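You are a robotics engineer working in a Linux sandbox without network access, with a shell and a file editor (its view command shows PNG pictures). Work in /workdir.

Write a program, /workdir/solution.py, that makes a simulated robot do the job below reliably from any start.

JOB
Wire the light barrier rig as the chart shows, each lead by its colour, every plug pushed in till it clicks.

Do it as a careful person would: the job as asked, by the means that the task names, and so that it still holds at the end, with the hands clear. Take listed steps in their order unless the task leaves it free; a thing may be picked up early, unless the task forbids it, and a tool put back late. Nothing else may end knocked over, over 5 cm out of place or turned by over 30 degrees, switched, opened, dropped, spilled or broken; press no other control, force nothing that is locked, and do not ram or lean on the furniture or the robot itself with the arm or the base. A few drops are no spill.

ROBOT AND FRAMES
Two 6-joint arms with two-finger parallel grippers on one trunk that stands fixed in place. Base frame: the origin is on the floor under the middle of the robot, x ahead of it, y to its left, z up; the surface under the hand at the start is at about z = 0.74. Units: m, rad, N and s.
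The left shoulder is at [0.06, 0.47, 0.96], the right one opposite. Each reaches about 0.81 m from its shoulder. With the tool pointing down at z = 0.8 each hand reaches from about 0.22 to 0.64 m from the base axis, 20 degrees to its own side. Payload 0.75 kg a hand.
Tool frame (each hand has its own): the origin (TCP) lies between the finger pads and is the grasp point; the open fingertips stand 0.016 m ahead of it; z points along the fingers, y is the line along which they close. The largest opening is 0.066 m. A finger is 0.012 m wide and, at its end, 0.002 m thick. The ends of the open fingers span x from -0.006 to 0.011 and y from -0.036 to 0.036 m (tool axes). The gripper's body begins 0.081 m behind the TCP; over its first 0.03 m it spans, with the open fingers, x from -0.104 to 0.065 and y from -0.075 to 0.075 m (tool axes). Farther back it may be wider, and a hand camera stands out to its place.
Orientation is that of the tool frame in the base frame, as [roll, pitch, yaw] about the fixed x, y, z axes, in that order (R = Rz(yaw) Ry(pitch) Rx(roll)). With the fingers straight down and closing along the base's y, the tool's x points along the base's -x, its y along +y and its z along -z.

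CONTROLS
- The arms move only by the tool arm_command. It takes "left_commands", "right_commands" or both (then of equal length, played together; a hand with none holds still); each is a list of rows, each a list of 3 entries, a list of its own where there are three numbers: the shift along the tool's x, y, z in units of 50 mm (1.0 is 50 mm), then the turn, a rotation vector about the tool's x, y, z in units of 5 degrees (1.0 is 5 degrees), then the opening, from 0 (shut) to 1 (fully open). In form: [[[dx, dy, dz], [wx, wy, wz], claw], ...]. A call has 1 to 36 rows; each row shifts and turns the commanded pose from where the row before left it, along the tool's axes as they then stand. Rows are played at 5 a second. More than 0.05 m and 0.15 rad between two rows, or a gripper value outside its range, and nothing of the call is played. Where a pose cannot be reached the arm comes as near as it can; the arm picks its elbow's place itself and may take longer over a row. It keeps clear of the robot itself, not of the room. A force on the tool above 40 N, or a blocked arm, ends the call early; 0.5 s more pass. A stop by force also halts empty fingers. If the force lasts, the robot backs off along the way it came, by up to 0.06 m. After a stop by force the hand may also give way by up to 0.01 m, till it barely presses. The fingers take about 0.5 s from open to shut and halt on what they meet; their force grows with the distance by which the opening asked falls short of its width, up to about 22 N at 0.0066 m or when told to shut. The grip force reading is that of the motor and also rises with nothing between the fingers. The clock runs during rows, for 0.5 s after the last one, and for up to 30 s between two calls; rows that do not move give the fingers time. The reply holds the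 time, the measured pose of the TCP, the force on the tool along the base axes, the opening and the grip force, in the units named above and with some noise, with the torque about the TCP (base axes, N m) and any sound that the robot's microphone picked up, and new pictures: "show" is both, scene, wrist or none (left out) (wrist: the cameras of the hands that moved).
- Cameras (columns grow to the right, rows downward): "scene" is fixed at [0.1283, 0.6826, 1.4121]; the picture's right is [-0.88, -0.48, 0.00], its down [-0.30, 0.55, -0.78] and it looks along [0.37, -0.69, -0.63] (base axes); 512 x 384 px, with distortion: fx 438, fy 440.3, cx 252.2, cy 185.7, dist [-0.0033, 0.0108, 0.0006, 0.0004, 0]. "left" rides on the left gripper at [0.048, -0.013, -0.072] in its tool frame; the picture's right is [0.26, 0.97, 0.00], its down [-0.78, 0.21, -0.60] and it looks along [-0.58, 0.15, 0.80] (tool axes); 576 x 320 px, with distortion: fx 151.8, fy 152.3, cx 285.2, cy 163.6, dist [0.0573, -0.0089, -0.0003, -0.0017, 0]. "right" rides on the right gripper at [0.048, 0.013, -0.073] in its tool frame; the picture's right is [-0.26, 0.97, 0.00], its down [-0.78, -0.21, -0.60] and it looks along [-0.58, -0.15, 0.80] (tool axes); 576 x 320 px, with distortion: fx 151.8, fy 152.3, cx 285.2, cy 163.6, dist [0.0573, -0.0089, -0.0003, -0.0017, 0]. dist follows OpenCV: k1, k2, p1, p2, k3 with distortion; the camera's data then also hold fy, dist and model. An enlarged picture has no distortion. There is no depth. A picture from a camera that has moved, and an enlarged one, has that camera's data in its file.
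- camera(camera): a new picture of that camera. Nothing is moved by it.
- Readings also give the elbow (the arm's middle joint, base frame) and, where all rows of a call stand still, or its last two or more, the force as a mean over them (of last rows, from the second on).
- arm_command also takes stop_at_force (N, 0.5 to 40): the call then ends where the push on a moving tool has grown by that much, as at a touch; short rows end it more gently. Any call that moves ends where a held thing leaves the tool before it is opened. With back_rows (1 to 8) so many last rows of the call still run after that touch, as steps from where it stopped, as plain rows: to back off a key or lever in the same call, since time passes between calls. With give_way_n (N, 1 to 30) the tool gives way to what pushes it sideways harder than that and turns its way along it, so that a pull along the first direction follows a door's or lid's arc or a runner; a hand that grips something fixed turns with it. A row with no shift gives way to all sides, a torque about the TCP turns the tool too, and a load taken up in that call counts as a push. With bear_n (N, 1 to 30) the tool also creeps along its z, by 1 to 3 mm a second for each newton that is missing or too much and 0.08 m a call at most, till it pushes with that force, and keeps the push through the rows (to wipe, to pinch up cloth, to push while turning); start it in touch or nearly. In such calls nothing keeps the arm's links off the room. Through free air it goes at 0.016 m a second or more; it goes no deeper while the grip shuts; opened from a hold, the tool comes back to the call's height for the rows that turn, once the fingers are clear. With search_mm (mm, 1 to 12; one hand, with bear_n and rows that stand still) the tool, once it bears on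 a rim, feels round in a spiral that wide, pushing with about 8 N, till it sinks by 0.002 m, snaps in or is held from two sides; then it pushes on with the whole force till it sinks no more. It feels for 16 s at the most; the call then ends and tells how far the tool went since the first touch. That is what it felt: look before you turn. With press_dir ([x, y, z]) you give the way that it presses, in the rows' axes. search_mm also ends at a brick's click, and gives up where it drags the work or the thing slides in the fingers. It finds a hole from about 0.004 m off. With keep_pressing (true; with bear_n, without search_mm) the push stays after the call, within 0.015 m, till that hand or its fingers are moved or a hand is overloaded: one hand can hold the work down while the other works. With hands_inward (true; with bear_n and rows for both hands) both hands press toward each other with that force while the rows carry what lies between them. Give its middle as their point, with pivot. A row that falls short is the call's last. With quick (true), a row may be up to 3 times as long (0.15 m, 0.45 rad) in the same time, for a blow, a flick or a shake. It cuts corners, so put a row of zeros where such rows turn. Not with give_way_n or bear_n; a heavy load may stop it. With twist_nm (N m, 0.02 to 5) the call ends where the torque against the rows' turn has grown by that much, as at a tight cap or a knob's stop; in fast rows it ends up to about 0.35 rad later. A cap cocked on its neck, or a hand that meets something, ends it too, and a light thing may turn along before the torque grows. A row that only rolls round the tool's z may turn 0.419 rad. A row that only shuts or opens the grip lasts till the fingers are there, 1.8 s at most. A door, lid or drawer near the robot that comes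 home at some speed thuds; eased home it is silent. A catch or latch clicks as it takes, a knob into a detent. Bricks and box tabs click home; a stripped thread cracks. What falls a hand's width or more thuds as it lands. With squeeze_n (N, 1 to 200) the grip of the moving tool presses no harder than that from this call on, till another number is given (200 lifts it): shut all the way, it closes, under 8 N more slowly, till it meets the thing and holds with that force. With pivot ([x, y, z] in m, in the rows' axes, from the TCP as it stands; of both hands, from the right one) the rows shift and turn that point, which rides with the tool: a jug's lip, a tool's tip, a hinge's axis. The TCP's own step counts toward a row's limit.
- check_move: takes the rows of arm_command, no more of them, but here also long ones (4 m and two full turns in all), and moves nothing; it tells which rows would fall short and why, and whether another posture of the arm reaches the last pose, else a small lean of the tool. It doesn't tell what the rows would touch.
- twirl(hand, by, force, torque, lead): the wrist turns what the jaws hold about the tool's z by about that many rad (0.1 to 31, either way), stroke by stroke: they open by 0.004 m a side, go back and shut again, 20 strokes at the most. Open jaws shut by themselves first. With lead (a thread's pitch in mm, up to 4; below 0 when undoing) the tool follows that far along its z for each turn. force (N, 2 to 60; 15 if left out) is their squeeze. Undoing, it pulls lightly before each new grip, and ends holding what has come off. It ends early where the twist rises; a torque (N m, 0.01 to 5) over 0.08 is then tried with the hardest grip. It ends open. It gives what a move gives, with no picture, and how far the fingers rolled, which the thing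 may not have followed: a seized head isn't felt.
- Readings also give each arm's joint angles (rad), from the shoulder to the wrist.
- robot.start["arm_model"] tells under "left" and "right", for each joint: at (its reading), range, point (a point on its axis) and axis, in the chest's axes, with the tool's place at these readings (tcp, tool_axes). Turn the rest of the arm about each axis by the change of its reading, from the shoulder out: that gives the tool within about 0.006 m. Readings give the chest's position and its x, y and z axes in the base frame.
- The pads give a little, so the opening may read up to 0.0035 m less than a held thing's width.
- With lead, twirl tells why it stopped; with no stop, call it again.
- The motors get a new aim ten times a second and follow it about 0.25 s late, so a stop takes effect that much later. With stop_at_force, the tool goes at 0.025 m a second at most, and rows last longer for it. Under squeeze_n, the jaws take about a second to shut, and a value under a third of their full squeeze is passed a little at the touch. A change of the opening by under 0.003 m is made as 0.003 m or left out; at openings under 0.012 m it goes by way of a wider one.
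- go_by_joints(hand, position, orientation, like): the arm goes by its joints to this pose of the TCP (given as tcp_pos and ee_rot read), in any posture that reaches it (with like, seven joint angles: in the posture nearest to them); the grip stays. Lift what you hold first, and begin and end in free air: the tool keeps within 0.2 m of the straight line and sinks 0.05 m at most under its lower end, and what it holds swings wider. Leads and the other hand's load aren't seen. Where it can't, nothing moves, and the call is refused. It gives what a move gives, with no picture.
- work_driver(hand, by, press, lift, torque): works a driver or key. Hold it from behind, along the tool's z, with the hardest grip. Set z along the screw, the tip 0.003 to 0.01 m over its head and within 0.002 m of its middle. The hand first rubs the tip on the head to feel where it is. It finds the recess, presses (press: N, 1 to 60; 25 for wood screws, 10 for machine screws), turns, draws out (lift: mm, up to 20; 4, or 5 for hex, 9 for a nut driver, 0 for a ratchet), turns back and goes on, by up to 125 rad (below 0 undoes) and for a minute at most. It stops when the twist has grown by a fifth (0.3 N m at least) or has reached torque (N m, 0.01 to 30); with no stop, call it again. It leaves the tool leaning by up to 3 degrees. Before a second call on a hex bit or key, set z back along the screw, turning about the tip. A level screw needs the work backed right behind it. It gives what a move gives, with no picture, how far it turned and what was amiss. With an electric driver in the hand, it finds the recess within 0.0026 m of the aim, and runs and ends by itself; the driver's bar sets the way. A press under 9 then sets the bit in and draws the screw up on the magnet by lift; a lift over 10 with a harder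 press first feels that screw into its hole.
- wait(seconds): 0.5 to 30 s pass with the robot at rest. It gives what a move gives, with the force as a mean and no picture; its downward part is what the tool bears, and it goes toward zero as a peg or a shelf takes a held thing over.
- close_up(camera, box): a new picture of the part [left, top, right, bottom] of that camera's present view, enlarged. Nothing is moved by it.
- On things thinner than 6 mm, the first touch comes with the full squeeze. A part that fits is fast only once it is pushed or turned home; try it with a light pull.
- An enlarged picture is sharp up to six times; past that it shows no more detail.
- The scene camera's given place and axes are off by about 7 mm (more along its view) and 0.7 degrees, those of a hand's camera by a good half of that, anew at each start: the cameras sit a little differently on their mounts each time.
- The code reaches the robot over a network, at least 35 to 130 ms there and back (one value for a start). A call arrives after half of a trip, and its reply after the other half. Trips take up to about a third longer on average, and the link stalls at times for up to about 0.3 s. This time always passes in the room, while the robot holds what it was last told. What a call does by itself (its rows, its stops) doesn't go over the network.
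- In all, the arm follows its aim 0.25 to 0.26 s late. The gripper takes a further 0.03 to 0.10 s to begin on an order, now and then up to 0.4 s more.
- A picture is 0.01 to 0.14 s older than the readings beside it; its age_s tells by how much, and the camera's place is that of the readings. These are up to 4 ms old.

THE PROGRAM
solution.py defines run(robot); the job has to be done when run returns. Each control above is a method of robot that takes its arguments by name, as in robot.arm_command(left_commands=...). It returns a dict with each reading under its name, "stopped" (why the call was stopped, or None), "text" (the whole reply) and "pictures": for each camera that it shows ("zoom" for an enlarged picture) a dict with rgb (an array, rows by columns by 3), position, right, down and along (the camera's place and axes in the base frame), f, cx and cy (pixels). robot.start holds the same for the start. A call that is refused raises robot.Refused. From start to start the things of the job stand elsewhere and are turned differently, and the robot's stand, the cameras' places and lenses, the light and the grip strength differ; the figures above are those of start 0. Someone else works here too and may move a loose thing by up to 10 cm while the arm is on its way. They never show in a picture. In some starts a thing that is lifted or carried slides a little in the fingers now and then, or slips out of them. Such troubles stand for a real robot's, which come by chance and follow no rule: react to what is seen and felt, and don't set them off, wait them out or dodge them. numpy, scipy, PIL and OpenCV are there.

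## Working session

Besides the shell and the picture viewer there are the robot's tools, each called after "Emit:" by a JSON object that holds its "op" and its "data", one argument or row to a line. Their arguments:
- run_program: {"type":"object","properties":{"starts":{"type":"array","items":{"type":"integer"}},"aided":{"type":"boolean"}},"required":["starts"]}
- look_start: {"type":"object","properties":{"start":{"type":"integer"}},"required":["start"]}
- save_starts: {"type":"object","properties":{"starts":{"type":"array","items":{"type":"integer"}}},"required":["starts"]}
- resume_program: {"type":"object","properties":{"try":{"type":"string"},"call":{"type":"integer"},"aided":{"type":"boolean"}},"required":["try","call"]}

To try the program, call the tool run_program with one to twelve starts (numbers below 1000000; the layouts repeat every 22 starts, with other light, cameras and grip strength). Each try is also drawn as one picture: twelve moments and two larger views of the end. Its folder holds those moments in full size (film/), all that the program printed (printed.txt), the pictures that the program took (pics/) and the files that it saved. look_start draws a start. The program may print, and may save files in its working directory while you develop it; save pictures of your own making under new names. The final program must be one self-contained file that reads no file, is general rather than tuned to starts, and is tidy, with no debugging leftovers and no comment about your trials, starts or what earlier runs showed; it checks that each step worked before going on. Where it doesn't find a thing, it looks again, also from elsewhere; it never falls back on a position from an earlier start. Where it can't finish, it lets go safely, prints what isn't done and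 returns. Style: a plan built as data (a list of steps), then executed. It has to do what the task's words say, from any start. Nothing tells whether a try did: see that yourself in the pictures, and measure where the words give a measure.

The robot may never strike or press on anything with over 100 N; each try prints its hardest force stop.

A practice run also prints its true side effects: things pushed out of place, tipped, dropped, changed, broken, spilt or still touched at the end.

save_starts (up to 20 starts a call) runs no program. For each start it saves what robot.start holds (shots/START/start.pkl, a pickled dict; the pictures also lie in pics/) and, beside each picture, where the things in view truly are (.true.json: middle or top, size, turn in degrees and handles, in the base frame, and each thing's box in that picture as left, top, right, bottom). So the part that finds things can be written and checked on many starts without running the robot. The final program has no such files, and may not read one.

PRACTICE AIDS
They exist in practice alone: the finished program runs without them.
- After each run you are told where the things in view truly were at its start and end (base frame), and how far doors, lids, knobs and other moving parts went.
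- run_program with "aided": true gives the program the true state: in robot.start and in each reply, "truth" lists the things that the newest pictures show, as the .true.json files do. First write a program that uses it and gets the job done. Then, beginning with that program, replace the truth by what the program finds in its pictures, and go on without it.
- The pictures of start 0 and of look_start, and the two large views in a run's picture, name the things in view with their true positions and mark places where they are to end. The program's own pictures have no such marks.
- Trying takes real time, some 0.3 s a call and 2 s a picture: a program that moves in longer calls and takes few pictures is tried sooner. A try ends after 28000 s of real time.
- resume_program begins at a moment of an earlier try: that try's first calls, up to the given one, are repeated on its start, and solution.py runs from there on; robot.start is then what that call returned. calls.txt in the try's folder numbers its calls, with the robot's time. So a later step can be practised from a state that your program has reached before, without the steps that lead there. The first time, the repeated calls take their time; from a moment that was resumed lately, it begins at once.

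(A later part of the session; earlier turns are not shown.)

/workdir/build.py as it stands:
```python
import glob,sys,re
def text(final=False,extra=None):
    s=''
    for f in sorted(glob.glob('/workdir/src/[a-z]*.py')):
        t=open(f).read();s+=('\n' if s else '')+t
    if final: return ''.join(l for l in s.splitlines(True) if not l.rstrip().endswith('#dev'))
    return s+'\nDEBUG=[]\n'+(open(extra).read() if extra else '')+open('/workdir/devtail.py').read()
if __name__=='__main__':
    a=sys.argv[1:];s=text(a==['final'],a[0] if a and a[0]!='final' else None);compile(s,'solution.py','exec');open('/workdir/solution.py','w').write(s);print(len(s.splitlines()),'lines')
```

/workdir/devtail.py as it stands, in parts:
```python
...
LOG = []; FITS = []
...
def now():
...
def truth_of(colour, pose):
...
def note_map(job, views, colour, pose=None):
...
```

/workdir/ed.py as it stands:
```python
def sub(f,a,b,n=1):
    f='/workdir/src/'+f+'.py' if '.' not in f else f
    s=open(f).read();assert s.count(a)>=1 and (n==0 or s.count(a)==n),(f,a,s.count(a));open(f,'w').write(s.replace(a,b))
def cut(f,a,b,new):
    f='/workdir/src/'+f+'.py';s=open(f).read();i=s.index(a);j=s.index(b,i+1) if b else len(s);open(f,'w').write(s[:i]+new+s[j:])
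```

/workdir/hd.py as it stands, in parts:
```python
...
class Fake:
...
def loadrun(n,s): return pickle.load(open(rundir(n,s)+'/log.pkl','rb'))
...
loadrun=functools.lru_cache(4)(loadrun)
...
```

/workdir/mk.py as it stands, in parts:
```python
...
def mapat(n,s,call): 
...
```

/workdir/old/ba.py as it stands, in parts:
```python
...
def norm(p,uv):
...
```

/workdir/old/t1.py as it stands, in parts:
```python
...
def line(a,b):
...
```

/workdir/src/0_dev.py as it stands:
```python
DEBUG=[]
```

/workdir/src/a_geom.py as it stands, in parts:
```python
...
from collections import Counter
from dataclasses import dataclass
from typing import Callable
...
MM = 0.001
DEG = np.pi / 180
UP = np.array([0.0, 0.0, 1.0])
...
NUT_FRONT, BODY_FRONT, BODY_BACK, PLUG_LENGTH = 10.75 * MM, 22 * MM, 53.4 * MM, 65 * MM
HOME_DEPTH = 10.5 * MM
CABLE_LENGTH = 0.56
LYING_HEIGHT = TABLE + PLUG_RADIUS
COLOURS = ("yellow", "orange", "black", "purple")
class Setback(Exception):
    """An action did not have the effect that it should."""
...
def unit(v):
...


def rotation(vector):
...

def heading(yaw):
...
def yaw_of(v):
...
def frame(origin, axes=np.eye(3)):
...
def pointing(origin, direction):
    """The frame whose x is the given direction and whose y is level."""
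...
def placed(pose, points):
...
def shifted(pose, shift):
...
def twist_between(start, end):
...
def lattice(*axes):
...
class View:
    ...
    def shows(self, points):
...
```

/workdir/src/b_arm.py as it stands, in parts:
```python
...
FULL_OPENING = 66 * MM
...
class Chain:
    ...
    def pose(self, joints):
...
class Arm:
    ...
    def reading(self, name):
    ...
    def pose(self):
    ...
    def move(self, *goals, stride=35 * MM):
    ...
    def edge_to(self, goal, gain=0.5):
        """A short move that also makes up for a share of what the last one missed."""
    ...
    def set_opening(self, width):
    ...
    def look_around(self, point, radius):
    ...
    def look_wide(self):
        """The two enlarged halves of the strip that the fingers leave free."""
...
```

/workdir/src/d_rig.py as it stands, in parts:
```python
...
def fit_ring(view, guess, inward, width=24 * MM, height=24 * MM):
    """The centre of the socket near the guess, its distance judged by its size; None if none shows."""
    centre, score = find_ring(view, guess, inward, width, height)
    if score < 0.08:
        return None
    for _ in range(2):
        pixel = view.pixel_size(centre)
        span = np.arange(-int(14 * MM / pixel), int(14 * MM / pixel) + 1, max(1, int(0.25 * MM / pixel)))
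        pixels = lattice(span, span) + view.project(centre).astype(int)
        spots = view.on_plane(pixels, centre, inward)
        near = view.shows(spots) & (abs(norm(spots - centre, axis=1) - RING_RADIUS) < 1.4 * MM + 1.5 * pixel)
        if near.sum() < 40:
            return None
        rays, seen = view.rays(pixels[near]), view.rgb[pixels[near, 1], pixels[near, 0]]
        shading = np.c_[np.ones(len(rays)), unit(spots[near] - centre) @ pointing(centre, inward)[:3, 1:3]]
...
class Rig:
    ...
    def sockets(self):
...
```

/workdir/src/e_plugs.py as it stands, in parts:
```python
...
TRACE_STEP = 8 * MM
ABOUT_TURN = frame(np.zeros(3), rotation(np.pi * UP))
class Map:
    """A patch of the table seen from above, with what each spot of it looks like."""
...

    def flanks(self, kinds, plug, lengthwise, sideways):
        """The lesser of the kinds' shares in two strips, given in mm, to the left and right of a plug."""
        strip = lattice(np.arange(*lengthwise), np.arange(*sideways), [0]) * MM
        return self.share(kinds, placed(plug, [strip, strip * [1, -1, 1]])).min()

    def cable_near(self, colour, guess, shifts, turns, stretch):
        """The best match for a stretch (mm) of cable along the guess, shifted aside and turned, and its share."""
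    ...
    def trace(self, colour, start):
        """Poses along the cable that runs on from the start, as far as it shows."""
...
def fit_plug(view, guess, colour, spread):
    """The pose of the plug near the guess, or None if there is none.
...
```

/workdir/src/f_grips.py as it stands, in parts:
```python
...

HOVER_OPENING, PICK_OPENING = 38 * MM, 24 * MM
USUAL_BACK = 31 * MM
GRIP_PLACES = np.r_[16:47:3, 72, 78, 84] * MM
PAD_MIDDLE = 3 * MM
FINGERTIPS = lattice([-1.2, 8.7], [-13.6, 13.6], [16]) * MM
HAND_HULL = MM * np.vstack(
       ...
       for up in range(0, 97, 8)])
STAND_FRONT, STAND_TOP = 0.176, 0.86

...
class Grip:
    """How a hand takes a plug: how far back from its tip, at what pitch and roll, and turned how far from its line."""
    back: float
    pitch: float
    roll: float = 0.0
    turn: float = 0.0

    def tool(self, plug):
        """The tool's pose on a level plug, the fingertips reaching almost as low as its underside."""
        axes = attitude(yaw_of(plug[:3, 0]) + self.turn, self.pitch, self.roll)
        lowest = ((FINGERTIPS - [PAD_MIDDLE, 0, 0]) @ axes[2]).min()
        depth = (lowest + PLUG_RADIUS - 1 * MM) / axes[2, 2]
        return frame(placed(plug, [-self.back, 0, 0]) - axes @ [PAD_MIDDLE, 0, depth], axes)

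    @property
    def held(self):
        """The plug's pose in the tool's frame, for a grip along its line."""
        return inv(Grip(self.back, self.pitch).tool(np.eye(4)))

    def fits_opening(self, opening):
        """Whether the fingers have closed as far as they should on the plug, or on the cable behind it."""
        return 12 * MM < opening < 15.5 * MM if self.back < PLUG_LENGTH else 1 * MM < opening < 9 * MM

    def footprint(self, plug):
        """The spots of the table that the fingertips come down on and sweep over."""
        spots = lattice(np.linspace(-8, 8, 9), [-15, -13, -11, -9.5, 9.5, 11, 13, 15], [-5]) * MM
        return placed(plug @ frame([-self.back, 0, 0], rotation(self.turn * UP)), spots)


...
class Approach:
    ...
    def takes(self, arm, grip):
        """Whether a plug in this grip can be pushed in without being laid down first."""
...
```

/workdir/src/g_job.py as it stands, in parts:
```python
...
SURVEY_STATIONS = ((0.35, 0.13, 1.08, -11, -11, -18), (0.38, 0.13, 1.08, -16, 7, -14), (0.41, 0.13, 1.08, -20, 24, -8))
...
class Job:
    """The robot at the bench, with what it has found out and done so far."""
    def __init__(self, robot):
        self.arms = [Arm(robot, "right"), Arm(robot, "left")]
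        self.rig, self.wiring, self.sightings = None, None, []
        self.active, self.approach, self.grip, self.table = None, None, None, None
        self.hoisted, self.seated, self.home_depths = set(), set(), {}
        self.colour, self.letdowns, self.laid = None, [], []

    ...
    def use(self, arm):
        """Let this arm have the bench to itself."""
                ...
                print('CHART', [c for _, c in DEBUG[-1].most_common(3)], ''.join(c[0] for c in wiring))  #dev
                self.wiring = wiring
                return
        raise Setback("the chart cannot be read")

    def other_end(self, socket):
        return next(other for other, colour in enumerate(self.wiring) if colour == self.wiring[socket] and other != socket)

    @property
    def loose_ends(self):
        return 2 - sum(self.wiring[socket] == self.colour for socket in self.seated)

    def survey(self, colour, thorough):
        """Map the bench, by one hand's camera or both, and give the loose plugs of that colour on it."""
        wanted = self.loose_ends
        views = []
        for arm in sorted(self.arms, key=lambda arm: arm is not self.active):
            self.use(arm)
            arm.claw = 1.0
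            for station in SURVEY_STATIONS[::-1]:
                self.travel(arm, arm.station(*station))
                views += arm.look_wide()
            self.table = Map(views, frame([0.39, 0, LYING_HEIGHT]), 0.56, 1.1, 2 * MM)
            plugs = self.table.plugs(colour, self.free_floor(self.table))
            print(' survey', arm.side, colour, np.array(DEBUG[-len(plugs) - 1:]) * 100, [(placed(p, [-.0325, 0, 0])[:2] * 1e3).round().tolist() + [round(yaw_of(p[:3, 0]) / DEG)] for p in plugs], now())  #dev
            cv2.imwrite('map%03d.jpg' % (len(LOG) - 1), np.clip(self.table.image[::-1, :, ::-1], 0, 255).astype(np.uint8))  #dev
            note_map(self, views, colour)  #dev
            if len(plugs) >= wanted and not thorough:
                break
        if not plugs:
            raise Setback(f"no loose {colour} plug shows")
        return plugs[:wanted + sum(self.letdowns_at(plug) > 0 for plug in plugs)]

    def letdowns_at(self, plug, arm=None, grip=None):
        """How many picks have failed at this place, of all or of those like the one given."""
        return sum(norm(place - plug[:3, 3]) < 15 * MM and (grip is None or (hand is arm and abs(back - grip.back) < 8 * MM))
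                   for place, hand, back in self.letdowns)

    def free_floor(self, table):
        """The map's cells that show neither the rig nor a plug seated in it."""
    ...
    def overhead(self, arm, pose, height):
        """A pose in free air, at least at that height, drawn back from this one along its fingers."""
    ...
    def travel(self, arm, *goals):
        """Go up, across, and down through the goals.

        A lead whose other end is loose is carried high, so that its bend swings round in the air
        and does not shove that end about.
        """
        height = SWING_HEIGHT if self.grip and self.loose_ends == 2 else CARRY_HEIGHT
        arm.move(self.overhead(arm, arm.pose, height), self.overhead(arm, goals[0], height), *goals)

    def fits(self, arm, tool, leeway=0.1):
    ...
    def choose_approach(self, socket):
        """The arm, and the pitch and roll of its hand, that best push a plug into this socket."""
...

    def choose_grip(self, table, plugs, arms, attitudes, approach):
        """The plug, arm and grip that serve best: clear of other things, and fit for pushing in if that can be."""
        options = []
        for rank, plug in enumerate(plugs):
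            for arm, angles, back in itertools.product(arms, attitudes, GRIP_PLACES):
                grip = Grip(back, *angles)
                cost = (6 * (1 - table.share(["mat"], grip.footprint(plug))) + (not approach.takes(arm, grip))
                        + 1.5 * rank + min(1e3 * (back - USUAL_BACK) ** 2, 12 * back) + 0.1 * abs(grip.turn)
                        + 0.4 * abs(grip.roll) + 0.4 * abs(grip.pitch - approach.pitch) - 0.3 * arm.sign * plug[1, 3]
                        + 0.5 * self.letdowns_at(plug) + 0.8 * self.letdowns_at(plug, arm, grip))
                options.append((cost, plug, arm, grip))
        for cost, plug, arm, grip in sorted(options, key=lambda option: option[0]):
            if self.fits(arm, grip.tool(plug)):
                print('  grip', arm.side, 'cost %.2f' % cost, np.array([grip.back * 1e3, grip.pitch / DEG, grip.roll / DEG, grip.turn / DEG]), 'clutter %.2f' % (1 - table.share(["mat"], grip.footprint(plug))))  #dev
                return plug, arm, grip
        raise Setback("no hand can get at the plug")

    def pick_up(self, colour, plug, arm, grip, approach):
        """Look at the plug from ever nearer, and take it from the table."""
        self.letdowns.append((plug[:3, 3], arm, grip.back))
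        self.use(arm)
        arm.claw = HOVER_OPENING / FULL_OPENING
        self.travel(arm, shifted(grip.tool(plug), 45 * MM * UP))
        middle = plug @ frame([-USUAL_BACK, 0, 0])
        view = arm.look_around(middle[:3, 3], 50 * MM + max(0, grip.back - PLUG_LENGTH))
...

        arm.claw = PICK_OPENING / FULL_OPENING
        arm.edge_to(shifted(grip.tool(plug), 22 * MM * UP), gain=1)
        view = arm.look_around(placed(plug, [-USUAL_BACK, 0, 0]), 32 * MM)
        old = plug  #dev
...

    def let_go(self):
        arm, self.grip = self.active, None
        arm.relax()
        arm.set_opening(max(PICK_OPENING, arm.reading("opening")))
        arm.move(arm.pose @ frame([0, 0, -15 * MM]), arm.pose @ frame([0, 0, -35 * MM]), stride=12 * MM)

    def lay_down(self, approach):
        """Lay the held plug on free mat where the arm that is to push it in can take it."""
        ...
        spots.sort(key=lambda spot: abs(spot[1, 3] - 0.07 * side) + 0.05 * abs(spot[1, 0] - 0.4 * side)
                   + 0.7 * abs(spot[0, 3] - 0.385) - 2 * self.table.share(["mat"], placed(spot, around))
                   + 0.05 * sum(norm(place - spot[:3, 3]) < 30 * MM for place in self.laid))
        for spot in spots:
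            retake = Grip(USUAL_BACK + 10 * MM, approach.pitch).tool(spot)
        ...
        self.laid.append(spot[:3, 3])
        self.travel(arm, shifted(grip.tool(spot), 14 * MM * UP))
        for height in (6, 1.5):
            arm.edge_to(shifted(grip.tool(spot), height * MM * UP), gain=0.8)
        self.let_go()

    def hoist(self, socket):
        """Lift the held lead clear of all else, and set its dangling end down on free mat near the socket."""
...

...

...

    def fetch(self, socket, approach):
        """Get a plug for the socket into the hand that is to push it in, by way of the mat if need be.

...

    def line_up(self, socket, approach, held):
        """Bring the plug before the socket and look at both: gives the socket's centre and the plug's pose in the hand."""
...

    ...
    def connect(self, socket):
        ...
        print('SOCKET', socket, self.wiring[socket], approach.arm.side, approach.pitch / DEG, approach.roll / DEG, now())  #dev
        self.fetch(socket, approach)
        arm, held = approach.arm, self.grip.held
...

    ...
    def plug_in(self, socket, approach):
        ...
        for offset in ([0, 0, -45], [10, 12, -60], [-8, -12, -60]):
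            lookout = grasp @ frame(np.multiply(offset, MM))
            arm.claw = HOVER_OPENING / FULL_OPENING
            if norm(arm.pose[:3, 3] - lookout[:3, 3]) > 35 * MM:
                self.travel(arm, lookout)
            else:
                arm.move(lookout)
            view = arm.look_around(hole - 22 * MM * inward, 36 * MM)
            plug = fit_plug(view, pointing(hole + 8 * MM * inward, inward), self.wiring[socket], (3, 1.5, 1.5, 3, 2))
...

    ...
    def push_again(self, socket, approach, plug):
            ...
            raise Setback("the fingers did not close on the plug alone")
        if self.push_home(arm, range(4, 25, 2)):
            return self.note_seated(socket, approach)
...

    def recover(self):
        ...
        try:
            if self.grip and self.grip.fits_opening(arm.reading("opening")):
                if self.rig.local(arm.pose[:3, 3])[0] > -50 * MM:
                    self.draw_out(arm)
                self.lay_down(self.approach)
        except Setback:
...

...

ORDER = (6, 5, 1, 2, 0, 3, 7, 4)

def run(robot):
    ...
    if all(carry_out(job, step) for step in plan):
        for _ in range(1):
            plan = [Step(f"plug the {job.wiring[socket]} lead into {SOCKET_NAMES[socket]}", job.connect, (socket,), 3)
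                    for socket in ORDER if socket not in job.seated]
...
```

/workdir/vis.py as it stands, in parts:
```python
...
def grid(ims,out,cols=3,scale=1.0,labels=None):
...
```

```bash
cd /workdir && python - <<'E'
from ed import *
g='g_job';f='f_grips'
cut(g,'    def hoist(','    def fetch(','')
sub(g,'self.hoisted, self.seated, self.home_depths = set(), set(), {}','self.seated, self.home_depths = set(), {}')
sub(f,'HOVER_OPENING, PICK_OPENING = 38 * MM, 24 * MM','HOVER_OPENING = 38 * MM')
sub(f,'[-13.6, 13.6], [16]','[-10.5, 10.5], [16]')
sub(f,'''PAD_MIDDLE = 3''','''GRIP_ATTITUDES = lattice((20, 30, 42, 0, -15), (0, 8, -8, 17, -17, 26, -26, 35, -35), (0, 180)) * DEG
PAD_MIDDLE = 3''')
sub(f,'''    def tool(self, plug):
        """The tool's pose on a level plug, the fingertips reaching almost as low as its underside."""''','''    def tool(self, plug, gap=0.0):
        """The tool's pose, gap mm short of where its fingertips reach almost as low as a level plug's underside."""''')
sub(f,'axes @ [PAD_MIDDLE, 0, depth], axes)','axes @ [PAD_MIDDLE, 0, depth + gap * MM], axes)')
cut(f,'    def fits_opening','        return placed(plug @','''    @property
    def opening(self):
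        """How wide the fingers stand as they come down round the plug, or round the cable behind it."""
        return 24 * MM if 0 < self.back < PLUG_LENGTH else 17 * MM

    def fits_opening(self, opening):
        """Whether the fingers have closed as far as they should."""
        return 12 * MM < opening < 15.5 * MM if 0 < self.back < PLUG_LENGTH else 1 * MM < opening < 9 * MM

    def footprint(self, plug):
        """The spots of the table that the fingertips come down on and sweep over."""
        sides = self.opening / 2 / MM + np.array([-2.5, -1, 1, 3])
        spots = lattice(np.linspace(-8, 8, 9), np.r_[-sides, sides], [0]) * MM
''')
sub(f,'''placed(plug @ frame([-self.back, 0, 0], rotation(self.turn * UP)), spots)''','''placed(plug @ frame([-self.back, 0, 0]), spots)''')
sub(f,'''and turned how far from its line."""''','''and turned how far from its line.

    With back at zero, it takes a spot of bare cable instead.
    """''')
sub('e_plugs','''    def flanks(''','''    def shown_at(self, point):
        """Where on the map a point above the table shows."""
        sights = unit(self.grid - self.eyes)
        misses = np.where(self.seen, norm(np.cross(point - self.eyes, sights), axis=-1), np.inf)
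        return self.grid[np.unravel_index(misses.argmin(), misses.shape)]

    def flanks(''')
sub(g,'''        arm.move(self.overhead(arm, arm.pose, height), self.overhead(arm, goals[0], height), *goals)
''','''        if norm(arm.pose[:3, 3] - goals[0][:3, 3]) > 40 * MM:
            goals = (self.overhead(arm, arm.pose, height), self.overhead(arm, goals[0], height), *goals)
        arm.move(*goals)
''')
sub(g,'''            lookout = grasp @ frame(np.multiply(offset, MM))
            arm.claw = HOVER_OPENING / FULL_OPENING
            if norm(arm.pose[:3, 3] - lookout[:3, 3]) > 35 * MM:
                self.travel(arm, lookout)
            else:
                arm.move(lookout)
''','''            arm.claw = HOVER_OPENING / FULL_OPENING
            self.travel(arm, grasp @ frame(np.multiply(offset, MM)))
''')
sub(g,'max(PICK_OPENING, arm.reading("opening"))','max(24 * MM, arm.reading("opening"))')
sub(g,'''        arm.claw = PICK_OPENING / FULL_OPENING
        arm.heard.clear()''','''        arm.claw = grip.opening / FULL_OPENING
        arm.heard.clear()''')
sub(g,'range(4, 25, 2)','range(4, 21, 2)')
cut(g,'    def survey(','    def letdowns_at','''    def survey(self):
        """Map the bench, by one hand's camera or both, and give the loose plugs of the lead in work."""
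        views = []
        for arm in sorted(self.arms, key=lambda arm: arm is not self.active):
            self.use(arm)
            arm.claw = 1.0
            for station in SURVEY_STATIONS[::-1]:
                self.travel(arm, arm.station(*station))
                views += arm.look_wide()
            self.table = Map(views, frame([0.39, 0, LYING_HEIGHT]), 0.56, 1.1, 2 * MM)
            DEBUG.clear()  #dev
            plugs = self.table.plugs(self.colour, self.free_floor(self.table))
            print(' survey', arm.side, self.colour, np.array(DEBUG) * 100, [(placed(p, [-.0325, 0, 0])[:2] * 1e3).round().tolist() + [round(yaw_of(p[:3, 0]) / DEG)] for p in plugs], now())  #dev
            cv2.imwrite('map%03d.jpg' % (len(LOG) - 1), np.clip(self.table.image[::-1, :, ::-1], 0, 255).astype(np.uint8))  #dev
            note_map(self, views, self.colour)  #dev
            if len(plugs) >= self.loose_ends:
                break
        return plugs[:self.loose_ends + sum(self.letdowns_at(plug) > 0 for plug in plugs)]

''')
cut(g,'    def choose_grip(','    def let_go(','''    def choose_grip(self, table, targets, ranks, backs, arms, present=None):
        """The target, arm and grip that serve best: clear of other things, and fit for pushing in if that can be.

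        ranks tell how much less each target is wanted. None if all grips are out of reach or too crowded.
        """
        options = []
        for (target, rank), back in itertools.product(zip(targets, ranks), backs):
            clutter = 1 - table.share(["mat"], Grip(back, 0).footprint(target))
            for arm, angles in itertools.product(arms, GRIP_ATTITUDES):
                grip = Grip(back, *angles)
                doubt = 6 * clutter + 0.4 * self.letdowns_at(target) + 0.8 * self.letdowns_at(target, arm, grip)
                cost = (rank + doubt + (not self.approach.takes(arm, grip)) - 0.3 * arm.sign * target[1, 3]
                        + min(1e3 * (back - USUAL_BACK) ** 2, 10 * back) + 0.1 * abs(grip.turn)
                        + 0.4 * abs(grip.roll) + 0.4 * abs(grip.pitch - self.approach.pitch)
                        + (2 * norm(angles - astuple(present)[1:]) if present else 0))
                if doubt < 1.6 + 0.3 * len(self.laid) + 0.6 * bool(present):
                    options.append((cost, target, arm, grip))
        for cost, target, arm, grip in sorted(options, key=lambda option: option[0]):
            if self.fits(arm, grip.tool(target)) and self.fits(arm, grip.tool(target, 45), 0.03):
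                print('  grip', arm.side, 'cost %.2f' % cost, np.array([grip.back * 1e3, grip.pitch / DEG, grip.roll / DEG, grip.turn / DEG]), 'clutter %.2f' % (1 - table.share(["mat"], grip.footprint(target))))  #dev
                return target, arm, grip
        return None

    def look_closely(self, arm, target, grip, leeway):
        """A map of the mat round the target, and the target's pose as it shows within leeway (mm) of where it was."""
        middle = target @ frame([-min(grip.back, USUAL_BACK), 0, 0])
        view = arm.look_around(middle[:3, 3], (28 + leeway) * MM + max(0, grip.back - PLUG_LENGTH))
        patch = Map([view], middle, 0.14, 0.14, MM)
        note_map(self, [view], self.colour, middle)  #dev
        if grip.back == 0:
            found, share = patch.cable_near(self.colour, target, np.arange(-leeway, leeway + 1), np.arange(-30, 31, 5), (-12, 13))
            found = found if share > 0.4 else None
        else:
            guesses = patch.plugs(self.colour, self.free_floor(patch)) if leeway > 10 else []
            guess = min(guesses, default=target, key=lambda plug: norm(plug[:3, 3] - target[:3, 3]))
            found = fit_plug(view, guess, self.colour, (2, 2, 2.5, 4, 5) if guesses else (2, 2, 1.5, 3, 3))
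        if found is None:
            raise Setback("the lead is not where it was seen")
        print('  look', twist_between(target, found) * 1e3, 'truth', truth_of(self.colour, found), now())  #dev
        return patch, found

    def pick_up(self, target, arm, grip):
        """Look at a plug or a spot of cable from ever nearer, and close the fingers on it."""
        self.use(arm)
        letdown = (target[:3, 3], arm, grip.back)
        try:
            for _ in range(2):
                arm.claw, present = HOVER_OPENING / FULL_OPENING, grip
                self.travel(arm, grip.tool(target, 45))
                patch, target = self.look_closely(arm, target, grip, 22)
                if not (choice := self.choose_grip(patch, [target], [0], GRIP_PLACES if grip.back else [0], [arm], grip)):
                    raise Setback("the fingers have no room there")
                if astuple(grip := choice[2])[1:] == astuple(present)[1:]:
                    break
            arm.claw = grip.opening / FULL_OPENING
            arm.edge_to(grip.tool(target, 23), gain=1)
            target = self.look_closely(arm, target, grip, 5)[1]
            for gap in (12, 4, 0):
                arm.edge_to(grip.tool(target, gap), gain=0.7)
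                print('   down', gap, twist_between(grip.tool(target), arm.pose)[:3] @ target[:3, :3] * 1e3, end='')  #dev
            print()  #dev
            self.close_on(arm, grip)
        except Setback:
            self.letdowns.append(letdown)
            raise
        self.grip = grip
        if grip.back:
            self.draw_back(arm, patch, target)

    def close_on(self, arm, grip):
        arm.set_opening(0)
        print('  opening %.1f' % (arm.reading("opening") * 1e3), arm.reading("grasp_force"))  #dev
        if not grip.fits_opening(arm.reading("opening")):
            raise Setback("the fingers did not close on the lead alone")

    def draw_back(self, arm, patch, plug):
        """Draw the plug out backward if a cable crosses its front, on which it would hook when lifted."""
        length = self.grip.back + 15 * MM
        crossing = length * patch.flanks(COLOURS, plug, (-self.grip.back / MM, 15), (10, 19))
        away = shifted(arm.pose, 3 * MM * UP - length * heading(yaw_of(plug[:3, 0])))
        print('  front %.1f' % (crossing * 1e3))  #dev
        if crossing > 2.5 * MM and self.fits(arm, away, 0.03):
            print('DRAW')  #dev
            arm.move(away, stride=12 * MM)

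    def tug(self, plugs):
        """Take the cable, and drag its loose end into the open from where it is hidden or cannot be gripped."""
        boots = [self.rig.sockets[socket] - (PLUG_LENGTH - HOME_DEPTH) * self.rig.inward
                 for socket in self.seated if self.wiring[socket] == self.colour]
        if plugs:
            course = self.table.trace(self.colour, plugs[0] @ frame([-PLUG_LENGTH, 0, 0]) @ ABOUT_TURN)
            course, hidden = [pose @ ABOUT_TURN for pose in course], 0.0
        elif boots:
            course = self.table.trace(self.colour, pointing(self.table.shown_at(boots[0]), -self.rig.inward))[::-1]
            hidden = CABLE_LENGTH - len(course) * TRACE_STEP
        else:
            raise Setback(f"the {self.colour} lead does not show")
        lengths = np.arange(len(course)) * TRACE_STEP
        print('TUG', len(course), '%.2f' % hidden)  #dev
        if not (choice := self.choose_grip(self.table, course[3:40:2], 5 * lengths[3:40:2], [0], self.arms)):
            raise Setback(f"no hand can get at the {self.colour} lead")
        target, arm, grip = choice
        tail = hidden + next(length for pose, length in zip(course, lengths) if pose is target)
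        end, wish = course[0][:3, 3], self.handy_spot(course[0][1, 3])

        def dragged(goal):
            return pointing(goal + (tail + PLUG_LENGTH) * unit(end - goal), end - goal)

        def cost(goal):
            slack = max(0, tail + 0.05 - norm(end - goal))
            strain = sum(max(0, norm(boot - goal) + tail + 0.04 - CABLE_LENGTH) for boot in boots)
            return (norm(placed(dragged(goal), [-USUAL_BACK, 0, 0]) - wish) + 3 * slack + 20 * strain
                    - 0.5 * self.table.share(["mat", self.colour], placed(dragged(goal), PLUG_ROOM)))

        goals = sorted(lattice(np.arange(0.24, self.rig.pose[0, 3] - 0.07, 0.02), np.arange(-0.44, 0.45, 0.02), [LYING_HEIGHT]), key=cost)
        tools = (shifted(grip.tool(target, 15), goal - target[:3, 3]) for goal in goals)
        if (tool := next((tool for tool in tools if self.fits(arm, tool, 0.15)), None)) is None:
            raise Setback("there is no room to pull the lead")
        self.pick_up(target, arm, grip)
        print('PULL', (target[:2, 3] * 1e3).astype(int), (tool[:2, 3] * 1e3).astype(int))  #dev
        self.laid.append(dragged(tool[:3, 3])[:3, 3])
        arm.move(arm.pose @ frame([0, 0, -45 * MM]), tool @ frame([0, 0, -35 * MM]), tool, stride=15 * MM)
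        self.let_go()

    def handy_spot(self, y):
        """Where, near that y, a plug lies well for the arm that is to push it in."""
        side = self.approach.arm.sign
        return np.array([self.rig.pose[0, 3] / 2 + 0.115, side * max(side * y, 0.06), LYING_HEIGHT])

''')
cut(g,'    def lay_down(','        for spot in spots:','''    def lay_down(self):
        """Lay the held plug on free mat where the arm that is to push it in can take it."""
        arm, grip, approach = self.active, self.grip, self.approach
        wish = self.handy_spot(0.6 * arm.pose[1, 3])
        slant = np.clip(np.cos(grip.turn) * -arm.pose[0, 1], -0.6, 0.6)
        spots = [pointing([x, y, LYING_HEIGHT], heading(yaw * DEG)) for x, y, yaw in lattice(
            np.arange(0.32, self.rig.pose[0, 3] - 0.06, 0.015), np.arange(-0.24, 0.25, 0.015), (-50, -25, 0, 25, 50))]
        spots.sort(key=lambda spot: norm(placed(spot, [-USUAL_BACK, 0, 0]) - wish) + 0.06 * abs(spot[1, 0] - slant)
                   - 1.5 * self.table.share(["mat"], placed(spot, PLUG_ROOM))
                   + 0.05 * sum(norm(place - spot[:3, 3]) < 30 * MM for place in self.laid))
''')
sub(g,'placed(spot, around)','placed(spot, PLUG_ROOM)')
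sub(f,'STAND_FRONT, STAND_TOP =','''PLUG_ROOM = lattice(np.arange(-75, 11, 3), np.arange(-27, 28, 3), [0]) * MM
STAND_FRONT, STAND_TOP =''')
sub(g,'''shifted(grip.tool(spot), 14 * MM * UP))
        for height in (6, 1.5):
            arm.edge_to(shifted(grip.tool(spot), height * MM * UP), gain=0.8)''','''grip.tool(spot, 15))
        for gap in (6, 2):
            arm.edge_to(grip.tool(spot, gap), gain=0.8)''')
cut(g,'    def fetch(','    def line_up','''    def fetch(self, socket):
        """Get a plug for the socket into the hand that is to push it in, by way of the mat if need be.

        Of two loose ends the left one goes to the left socket, so that the lead is not twisted; but
        an end that lies close to the robot's stand is seen to first, lest it be pushed under it.
        """
        for _ in range(4):
            plugs = self.survey()
            if self.laid:
                plugs.sort(key=lambda plug: norm(plug[:3, 3] - self.laid[-1]))
            elif plugs:
                middle = np.mean([plug[:3, 3] for plug in plugs], axis=0)
                plugs.sort(key=lambda plug: (plug[:3, 3] - middle) @ plug[:3, 1], reverse=socket < self.other_end(socket))
                hindmost = min(plugs, key=lambda plug: plug[0, 3])
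                if hindmost[0, 3] < STAND_FRONT + 0.06 and len(self.letdowns) < 3:
                    plugs = [hindmost]
            if choice := self.choose_grip(self.table, plugs, 1.5 * np.arange(len(plugs)), GRIP_PLACES, self.arms):
                self.pick_up(*choice)
                if self.approach.takes(self.active, self.grip):
                    return
                self.lay_down()
            else:
                self.tug(plugs)
        raise Setback("the plug does not come to lie where it can be gripped well")

''')
sub(g,'self.fetch(socket, approach)','self.fetch(socket)')
sub(g,'self.lay_down(self.approach)','self.lay_down()')
sub(g,'if self.grip and self.grip.fits_opening','if self.grip and self.grip.back and self.grip.fits_opening')
sub('a_geom','import dataclass','import astuple, dataclass')
sub(g,'ORDER = (6, 5, 1, 2, 0, 3, 7, 4)','ORDER = (3, 0, 4, 7, 6, 5, 1, 2)')
sub(g,'for _ in range(1):\n            plan','for _ in range(2):\n            plan')
E
python build.py; cat > t7.py <<'E'
from mk import *
import builtins
def job(n,s,c,socket):
    m,j,T,V=mapat(n,s,c);L=loadrun(n,s)[0];rb=Fake(L[0][2]);J0=Job(rb);J0.rig=j.rig;J0.seated=j.seated;J0.wiring=j.wiring;J0.table=T;J0.colour=J0.wiring[socket];J0.approach=J0.choose_approach(socket)
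    J0.pick_up=lambda *a:None;J0.let_go=lambda:None
    for a in J0.arms:a.move=lambda *a,**k:None
    return J0,T.plugs(J0.colour,J0.free_floor(T))
if __name__=='__main__':
  for n,s,c,k in ((22,3,498,4),(22,21,343,1),(22,19,83,4),(20,6,565,6),(20,1,796,6)):
    J0,P=job(n,s,c,k);P.sort(key=lambda p:p[0,3]);t=time.time()
    print(s,c,[p[:2,3] for p in P],J0.choose_grip(J0.table,P[:1],[0],GRIP_PLACES,J0.arms) is None,'%.1f'%(time.time()-t))
    try: J0.tug(P);print(J0.laid,'%.1f'%(time.time()-t))
    except Setback as e: print(e)
E
python t7.py
```

```text
1469 lines
3 498 [] True 0.0
TUG 31 0.31
  grip right cost 1.14 [ 0. 20.  0.  0.] clutter 0.01
PULL [ 221 -309] [ 366 -178]
[array([ 0.034, -0.426,  0.727])] 0.1
21 343 [] True 0.0
TUG 70 0.00
  grip left cost 2.10 [ 0. 30.  0.  0.] clutter 0.01
PULL [427  15] [313 288]
[array([0.442, 0.057, 0.759])] 0.2
  grip right cost 2.31 [84. 20. 26.  0.] clutter 0.05
19 83 [array([ 0.192, -0.084]), array([ 0.238, -0.08 ])] False 0.0
TUG 67 0.00
  grip right cost 1.26 [ 0. 20. 26.  0.] clutter 0.00
PULL [ 202 -172] [394 -65]
[array([ 0.313, -0.1  ,  0.763])] 0.2
6 565 [] True 0.0
TUG 70 0.00
  grip left cost 1.97 [ 0. 20.  0.  0.] clutter 0.00
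PULL [353  91] [293 118]
[array([0.535, 0.011, 0.747])] 0.7
1 796 [] True 0.0
TUG 70 0.00
  grip left cost 1.34 [ 0. 20.  0.  0.] clutter 0.00
PULL [422  72] [ 294 -116]
[array([ 0.4  , -0.029,  0.759])] 0.2
```

Emit:
{"op": "run_program", "data": {
  "starts": [0,1,3,5,6,7,8,10,14,19,20,21],
  "aided": true
}}

```text
start 0: the program ran to its end; ended at 674 s after 609 calls; force stops 0; side effects: none; picture: runs/024_start0/film.png
truly, at the start (base frame, m): yellow lead middle [0.324, 0.308, 0.743]; yellow plug middle [0.316, 0.149, 0.747], turned 178.0 degrees; yellow plug middle [0.362, 0.153, 0.747], turned 16.0 degrees; orange lead middle [0.36, -0.143, 0.748]; orange plug middle [0.373, 0.012, 0.747], turned 164.0 degrees; orange plug middle [0.418, 0.004, 0.747], turned -7.0 degrees; black lead middle [0.468, 0.329, 0.743]; black plug middle [0.477, 0.169, 0.747], turned 180.0 degrees; black plug middle [0.522, 0.179, 0.747], turned -176.0 degrees; purple lead middle [0.415, -0.232, 0.743]; purple plug middle [0.32, -0.104, 0.747], turned -158.0 degrees; purple plug middle [0.36, -0.082, 0.747], turned 36.0 degrees
truly, at the end (base frame, m): yellow lead middle [0.408, 0.179, 0.753]; yellow plug middle [0.545, 0.034, 0.775], turned 99.0 degrees; yellow plug middle [0.545, 0.325, 0.776], turned 87.0 degrees; orange lead middle [0.45, 0.067, 0.761]; orange plug middle [0.545, 0.082, 0.775], turned -86.0 degrees; orange plug middle [0.545, 0.205, 0.775], turned -87.0 degrees; black lead middle [0.39, -0.132, 0.76]; black plug middle [0.545, -0.185, 0.776], turned -93.0 degrees; black plug middle [0.545, -0.062, 0.776], turned -79.0 degrees; purple lead middle [0.407, -0.154, 0.76]; purple plug middle [0.545, -0.304, 0.776], turned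 -97.0 degrees; purple plug middle [0.544, -0.015, 0.776], turned 92.0 degrees

start 1: the program ran to its end; ended at 695 s after 645 calls; force stops 2, the hardest at 40 N; side effects: none; picture: runs/024_start1/film.png
truly, at the start (base frame, m): yellow lead middle [0.246, 0.323, 0.743]; yellow plug middle [0.284, 0.167, 0.747], turned -163.0 degrees; yellow plug middle [0.327, 0.185, 0.747], turned 32.0 degrees; orange lead middle [0.357, -0.259, 0.744]; orange plug middle [0.425, -0.113, 0.748], turned 164.0 degrees; orange plug middle [0.452, -0.135, 0.748], turned -35.0 degrees; black lead middle [0.431, 0.205, 0.743]; black plug middle [0.437, 0.045, 0.747], turned 179.0 degrees; black plug middle [0.482, 0.053, 0.747], turned -178.0 degrees; purple lead middle [0.363, -0.114, 0.743]; purple plug middle [0.274, 0.019, 0.747], turned -160.0 degrees; purple plug middle [0.316, 0.039, 0.747], turned -155.0 degrees; wiring chart middle [0.743, -0.01, 0.873], turned -79.0 degrees
truly, at the end (base frame, m): yellow lead middle [0.357, 0.179, 0.754]; yellow plug middle [0.495, 0.034, 0.775], turned -107.0 degrees; yellow plug middle [0.494, 0.325, 0.776], turned 89.0 degrees; orange lead middle [0.434, 0.067, 0.781]; orange plug middle [0.495, 0.082, 0.776], turned -87.0 degrees; orange plug middle [0.495, 0.205, 0.776], turned 90.0 degrees; black lead middle [0.357, -0.073, 0.76]; black plug middle [0.495, -0.183, 0.776], turned -90.0 degrees; black plug middle [0.495, -0.061, 0.776], turned 113.0 degrees; purple lead middle [0.413, -0.114, 0.761]; purple plug middle [0.495, -0.014, 0.776], turned -88.0 degrees; purple plug middle [0.494, -0.304, 0.776], turned 89.0 degrees

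start 3: the program ran to its end; ended at 771 s after 710 calls; force stops 0; side effects: none; picture: runs/024_start3/film.png
truly, at the start (base frame, m): yellow lead middle [0.274, 0.339, 0.743]; yellow plug middle [0.211, 0.192, 0.747], turned 157.0 degrees; yellow plug middle [0.256, 0.18, 0.747], turned -5.0 degrees; orange lead middle [0.41, -0.189, 0.743]; orange plug middle [0.32, -0.064, 0.747], turned -150.0 degrees; orange plug middle [0.357, -0.038, 0.747], turned 38.0 degrees; black lead middle [0.428, 0.305, 0.743]; black plug middle [0.359, 0.166, 0.747], turned 139.0 degrees; black plug middle [0.399, 0.145, 0.747], turned 150.0 degrees; purple lead middle [0.28, -0.297, 0.743]; purple plug middle [0.237, -0.143, 0.747], turned 32.0 degrees; wiring chart middle [0.668, -0.07, 0.873], turned -90.0 degrees
truly, at the end (base frame, m): yellow lead middle [0.308, 0.183, 0.754]; yellow plug middle [0.445, 0.034, 0.776], turned -94.0 degrees; yellow plug middle [0.445, 0.325, 0.776], turned -88.0 degrees; orange lead middle [0.294, 0.152, 0.755]; orange plug middle [0.445, 0.205, 0.776], turned -88.0 degrees; orange plug middle [0.445, 0.082, 0.776], turned -91.0 degrees; black lead middle [0.302, -0.077, 0.755]; black plug middle [0.445, -0.185, 0.776], turned -156.0 degrees; black plug middle [0.445, -0.06, 0.776], turned 82.0 degrees; purple lead middle [0.373, -0.205, 0.763]; purple plug middle [0.445, -0.015, 0.776], turned -82.0 degrees; purple plug middle [0.445, -0.304, 0.776], turned -85.0 degrees

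start 5: the program ran to its end; ended at 800 s after 737 calls; force stops 4, the hardest at 40 N; side effects: none; picture: runs/024_start5/film.png
truly, at the start (base frame, m): yellow lead middle [0.296, 0.335, 0.744]; yellow plug middle [0.324, 0.178, 0.747], turned -167.0 degrees; yellow plug middle [0.368, 0.192, 0.747], turned 140.0 degrees; orange lead middle [0.402, -0.197, 0.743]; orange plug middle [0.446, -0.043, 0.747], turned 146.0 degrees; orange plug middle [0.487, -0.062, 0.747], turned 143.0 degrees; black lead middle [0.353, 0.224, 0.743]; black plug middle [0.377, 0.065, 0.747], turned 180.0 degrees; black plug middle [0.421, 0.079, 0.747], turned -174.0 degrees; purple lead middle [0.367, -0.316, 0.744]; purple plug middle [0.318, -0.163, 0.747], turned 150.0 degrees; purple plug middle [0.365, -0.157, 0.747], turned 13.0 degrees
truly, at the end (base frame, m): yellow lead middle [0.451, 0.202, 0.762]; yellow plug middle [0.545, 0.324, 0.777], turned -52.0 degrees; yellow plug middle [0.545, 0.034, 0.776], turned 91.0 degrees; orange lead middle [0.402, 0.184, 0.752]; black lead middle [0.39, -0.124, 0.753]; black plug middle [0.545, -0.185, 0.775], turned -95.0 degrees; black plug middle [0.545, -0.062, 0.775], turned 95.0 degrees; purple lead middle [0.416, -0.139, 0.764]; purple plug middle [0.545, -0.013, 0.777], turned 89.0 degrees; purple plug middle [0.545, -0.303, 0.776], turned 91.0 degrees

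start 6: the program ran to its end; ended at 617 s after 570 calls; force stops 0; side effects: none; picture: runs/024_start6/film.png
truly, at the start (base frame, m): yellow lead middle [0.358, 0.191, 0.743]; yellow plug middle [0.3, 0.043, 0.747], turned 163.0 degrees; yellow plug middle [0.344, 0.031, 0.747], turned 0.0 degrees; orange lead middle [0.357, -0.286, 0.744]; orange plug middle [0.442, -0.151, 0.747], turned -32.0 degrees; orange plug middle [0.469, -0.175, 0.747], turned 6.0 degrees; black lead middle [0.399, 0.26, 0.744]; black plug middle [0.422, 0.1, 0.747], turned 10.0 degrees; black plug middle [0.449, 0.112, 0.747], turned 12.0 degrees; purple lead middle [0.329, -0.235, 0.745]; purple plug middle [0.299, -0.077, 0.747], turned -179.0 degrees; purple plug middle [0.345, -0.077, 0.747], turned 142.0 degrees
truly, at the end (base frame, m): yellow lead middle [0.434, 0.173, 0.757]; yellow plug middle [0.544, 0.033, 0.776], turned 92.0 degrees; yellow plug middle [0.545, 0.325, 0.776], turned -101.0 degrees; orange lead middle [0.457, 0.084, 0.765]; orange plug middle [0.545, 0.082, 0.776], turned 86.0 degrees; orange plug middle [0.545, 0.205, 0.776], turned -90.0 degrees; black lead middle [0.404, -0.073, 0.758]; black plug middle [0.545, -0.185, 0.776], turned -88.0 degrees; black plug middle [0.544, -0.062, 0.777], turned -71.0 degrees; purple lead middle [0.409, -0.156, 0.752]; purple plug middle [0.545, -0.014, 0.775], turned 88.0 degrees; purple plug middle [0.544, -0.305, 0.776], turned 88.0 degrees

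start 7: the program ran to its end; ended at 838 s after 734 calls; force stops 1, the hardest at 40 N; side effects: none; picture: runs/024_start7/film.png
truly, at the start (base frame, m): yellow lead middle [0.46, 0.162, 0.743]; yellow plug middle [0.362, 0.043, 0.747], turned 149.0 degrees; yellow plug middle [0.397, 0.011, 0.747], turned -27.0 degrees; orange lead middle [0.507, -0.243, 0.743]; orange plug middle [0.445, -0.101, 0.747], turned -160.0 degrees; orange plug middle [0.486, -0.082, 0.747], turned 28.0 degrees; black lead middle [0.526, 0.303, 0.744]; black plug middle [0.47, 0.155, 0.748], turned -16.0 degrees; black plug middle [0.515, 0.141, 0.747], turned 158.0 degrees; purple lead middle [0.294, -0.255, 0.743]; purple plug middle [0.333, -0.1, 0.747], turned 151.0 degrees; purple plug middle [0.375, -0.117, 0.747], turned -16.0 degrees
truly, at the end (base frame, m): yellow lead middle [0.465, 0.153, 0.762]; yellow plug middle [0.545, 0.034, 0.777], turned 86.0 degrees; yellow plug middle [0.545, 0.324, 0.776], turned 94.0 degrees; orange lead middle [0.391, 0.147, 0.765]; orange plug middle [0.545, 0.205, 0.776], turned 137.0 degrees; orange plug middle [0.545, 0.082, 0.776], turned -82.0 degrees; black lead middle [0.437, -0.016, 0.762]; black plug middle [0.425, -0.215, 0.748], turned -141.0 degrees; black plug middle [0.545, -0.062, 0.776], turned -90.0 degrees; purple lead middle [0.408, -0.157, 0.754]; purple plug middle [0.545, -0.014, 0.775], turned 88.0 degrees; purple plug middle [0.544, -0.305, 0.776], turned 89.0 degrees

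start 8: the program ran to its end; ended at 564 s after 536 calls; force stops 0; side effects: none; picture: runs/024_start8/film.png
truly, at the start (base frame, m): yellow lead middle [0.277, 0.315, 0.743]; yellow plug middle [0.276, 0.155, 0.747], turned -179.0 degrees; yellow plug middle [0.322, 0.162, 0.747], turned 29.0 degrees; orange lead middle [0.444, -0.22, 0.743]; orange plug middle [0.427, -0.061, 0.747], turned 173.0 degrees; orange plug middle [0.473, -0.063, 0.747], turned 9.0 degrees; black lead middle [0.411, 0.415, 0.743]; black plug middle [0.481, 0.271, 0.747], turned -157.0 degrees; black plug middle [0.519, 0.297, 0.747], turned -154.0 degrees; purple lead middle [0.387, -0.079, 0.743]; purple plug middle [0.42, 0.062, 0.747], turned 176.0 degrees; purple plug middle [0.465, 0.062, 0.747], turned 6.0 degrees
truly, at the end (base frame, m): yellow lead middle [0.407, 0.28, 0.755]; yellow plug middle [0.545, 0.134, 0.776], turned -111.0 degrees; yellow plug middle [0.545, 0.425, 0.777], turned 77.0 degrees; orange lead middle [0.39, 0.247, 0.757]; orange plug middle [0.545, 0.306, 0.776], turned 90.0 degrees; orange plug middle [0.545, 0.182, 0.776], turned 92.0 degrees; black lead middle [0.391, -0.045, 0.764]; black plug middle [0.545, -0.086, 0.777], turned -78.0 degrees; black plug middle [0.545, 0.037, 0.777], turned 86.0 degrees; purple lead middle [0.409, -0.049, 0.762]; purple plug middle [0.545, 0.085, 0.776], turned -154.0 degrees; purple plug middle [0.544, -0.205, 0.777], turned 157.0 degrees

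start 10: the program ran to its end; ended at 642 s after 568 calls; force stops 0; side effects: none; picture: runs/024_start10/film.png
truly, at the start (base frame, m): yellow lead middle [0.241, 0.26, 0.744]; yellow plug middle [0.219, 0.114, 0.747], turned 17.0 degrees; yellow plug middle [0.272, 0.094, 0.747], turned 6.0 degrees; orange lead middle [0.433, -0.325, 0.743]; orange plug middle [0.407, -0.167, 0.747], turned 174.0 degrees; orange plug middle [0.453, -0.166, 0.747], turned 9.0 degrees; black lead middle [0.263, 0.238, 0.748]; black plug middle [0.315, 0.096, 0.747], turned -163.0 degrees; black plug middle [0.353, 0.102, 0.747], turned -146.0 degrees; purple lead middle [0.291, -0.253, 0.743]; purple plug middle [0.244, -0.1, 0.747], turned -179.0 degrees; purple plug middle [0.289, -0.093, 0.747], turned 17.0 degrees
truly, at the end (base frame, m): yellow lead middle [0.453, 0.212, 0.762]; yellow plug middle [0.495, 0.034, 0.776], turned 120.0 degrees; orange lead middle [0.351, 0.11, 0.758]; orange plug middle [0.495, 0.205, 0.776], turned 96.0 degrees; orange plug middle [0.495, 0.082, 0.776], turned -90.0 degrees; black lead middle [0.369, -0.062, 0.765]; black plug middle [0.494, -0.185, 0.777], turned -84.0 degrees; black plug middle [0.495, -0.062, 0.776], turned 104.0 degrees; purple lead middle [0.358, -0.159, 0.755]; purple plug middle [0.495, -0.305, 0.777], turned -103.0 degrees

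start 14: the program ran to its end; ended at 794 s after 719 calls; force stops 1, the hardest at 41 N; side effects: none; picture: runs/024_start14/film.png
truly, at the start (base frame, m): yellow lead middle [0.24, 0.297, 0.743]; yellow plug middle [0.215, 0.14, 0.747], turned 171.0 degrees; yellow plug middle [0.262, 0.139, 0.747], turned 9.0 degrees; orange lead middle [0.252, -0.252, 0.745]; orange plug middle [0.309, -0.111, 0.748], turned 159.0 degrees; orange plug middle [0.349, -0.118, 0.747], turned -1.0 degrees; black lead middle [0.434, 0.271, 0.743]; black plug middle [0.392, 0.122, 0.747], turned 149.0 degrees; black plug middle [0.435, 0.109, 0.747], turned 160.0 degrees; purple lead middle [0.239, -0.177, 0.745]; purple plug middle [0.218, -0.019, 0.747], turned 179.0 degrees; purple plug middle [0.262, -0.019, 0.747], turned 175.0 degrees; wiring chart middle [0.671, 0.047, 0.873], turned -85.0 degrees
truly, at the end (base frame, m): yellow lead middle [0.342, 0.184, 0.762]; yellow plug middle [0.445, 0.035, 0.776], turned -87.0 degrees; yellow plug middle [0.445, 0.325, 0.777], turned 79.0 degrees; orange lead middle [0.313, 0.109, 0.759]; orange plug middle [0.445, 0.206, 0.776], turned 89.0 degrees; orange plug middle [0.445, 0.082, 0.775], turned -95.0 degrees; black lead middle [0.25, -0.2, 0.749]; black plug middle [0.445, -0.187, 0.776], turned 94.0 degrees; black plug middle [0.145, -0.193, 0.615], turned 154.0 degrees; purple lead middle [0.354, -0.167, 0.762]; purple plug middle [0.445, -0.014, 0.776], turned -86.0 degrees; purple plug middle [0.446, -0.305, 0.776], turned -89.0 degrees

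start 19: the program ran to its end; ended at 858 s after 750 calls; force stops 0; side effects: none; picture: runs/024_start19/film.png
truly, at the start (base frame, m): yellow lead middle [0.239, 0.301, 0.743]; yellow plug middle [0.212, 0.143, 0.747], turned 171.0 degrees; yellow plug middle [0.259, 0.142, 0.747], turned 9.0 degrees; orange lead middle [0.27, -0.149, 0.743]; orange plug middle [0.275, 0.012, 0.747], turned 144.0 degrees; orange plug middle [0.314, -0.011, 0.747], turned -27.0 degrees; black lead middle [0.434, 0.369, 0.743]; black plug middle [0.394, 0.214, 0.747], turned 162.0 degrees; black plug middle [0.44, 0.209, 0.747], turned 166.0 degrees; purple lead middle [0.225, -0.27, 0.743]; purple plug middle [0.187, -0.114, 0.747], turned 178.0 degrees; purple plug middle [0.233, -0.11, 0.747], turned 14.0 degrees; wiring chart middle [0.685, 0.093, 0.873], turned -97.0 degrees
truly, at the end (base frame, m): yellow lead middle [0.307, 0.18, 0.757]; yellow plug middle [0.445, 0.034, 0.775], turned -102.0 degrees; yellow plug middle [0.445, 0.325, 0.777], turned 75.0 degrees; orange lead middle [0.294, 0.12, 0.756]; orange plug middle [0.445, 0.206, 0.776], turned -97.0 degrees; orange plug middle [0.445, 0.083, 0.776], turned -92.0 degrees; black lead middle [0.298, -0.138, 0.772]; black plug middle [0.446, -0.185, 0.776], turned 90.0 degrees; black plug middle [0.445, -0.062, 0.777], turned 91.0 degrees; purple lead middle [0.353, -0.177, 0.781]; purple plug middle [0.446, -0.305, 0.776], turned 89.0 degrees

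start 20: the program ran to its end; ended at 761 s after 696 calls; force stops 1, the hardest at 40 N; side effects: none; picture: runs/024_start20/film.png
truly, at the start (base frame, m): yellow lead middle [0.335, 0.34, 0.743]; yellow plug middle [0.246, 0.207, 0.747], turned 147.0 degrees; yellow plug middle [0.288, 0.188, 0.747], turned -15.0 degrees; orange lead middle [0.336, -0.233, 0.744]; orange plug middle [0.373, -0.084, 0.747], turned 157.0 degrees; orange plug middle [0.418, -0.089, 0.747], turned 151.0 degrees; black lead middle [0.454, 0.267, 0.744]; black plug middle [0.38, 0.14, 0.747], turned 143.0 degrees; black plug middle [0.419, 0.112, 0.747], turned -34.0 degrees; purple lead middle [0.263, -0.249, 0.744]; purple plug middle [0.245, -0.09, 0.747], turned 1.0 degrees; purple plug middle [0.291, -0.092, 0.747], turned -2.0 degrees; wiring chart middle [0.713, 0.196, 0.873], turned -93.0 degrees
truly, at the end (base frame, m): yellow lead middle [0.436, 0.284, 0.772]; yellow plug middle [0.495, 0.085, 0.776], turned -86.0 degrees; yellow plug middle [0.494, 0.375, 0.776], turned -85.0 degrees; orange lead middle [0.341, 0.201, 0.754]; orange plug middle [0.495, 0.133, 0.777], turned -177.0 degrees; black lead middle [0.351, -0.089, 0.758]; black plug middle [0.495, -0.136, 0.776], turned -93.0 degrees; black plug middle [0.496, -0.012, 0.776], turned -98.0 degrees; purple lead middle [0.36, -0.113, 0.761]; purple plug middle [0.495, 0.037, 0.777], turned -94.0 degrees; purple plug middle [0.495, -0.255, 0.775], turned 82.0 degrees

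start 21: the program ran to its end; ended at 869 s after 831 calls; force stops 0; side effects: none; picture: runs/024_start21/film.png
truly, at the start (base frame, m): yellow lead middle [0.244, 0.31, 0.743]; yellow plug middle [0.211, 0.154, 0.747], turned 168.0 degrees; yellow plug middle [0.257, 0.151, 0.747], turned 6.0 degrees; orange lead middle [0.469, -0.106, 0.765]; orange plug middle [0.361, 0.003, 0.747], turned -151.0 degrees; orange plug middle [0.398, 0.029, 0.747], turned 37.0 degrees; black lead middle [0.406, 0.343, 0.743]; black plug middle [0.347, 0.2, 0.747], turned 143.0 degrees; black plug middle [0.389, 0.182, 0.747], turned 154.0 degrees; purple lead middle [0.292, -0.306, 0.743]; purple plug middle [0.283, -0.147, 0.747], turned 167.0 degrees; purple plug middle [0.328, -0.151, 0.747], turned 3.0 degrees; wiring chart middle [0.656, 0.068, 0.873], turned -91.0 degrees
truly, at the end (base frame, m): yellow lead middle [0.319, 0.201, 0.759]; yellow plug middle [0.445, 0.084, 0.776], turned 94.0 degrees; yellow plug middle [0.445, 0.375, 0.775], turned -91.0 degrees; orange lead middle [0.293, 0.175, 0.76]; orange plug middle [0.445, 0.255, 0.776], turned -93.0 degrees; orange plug middle [0.445, 0.132, 0.776], turned 91.0 degrees; black lead middle [0.291, -0.082, 0.755]; black plug middle [0.445, -0.135, 0.776], turned 92.0 degrees; black plug middle [0.445, -0.012, 0.776], turned 93.0 degrees; purple lead middle [0.307, -0.11, 0.754]; purple plug middle [0.445, 0.035, 0.775], turned 89.0 degrees; purple plug middle [0.445, -0.255, 0.776], turned 89.0 degrees
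```

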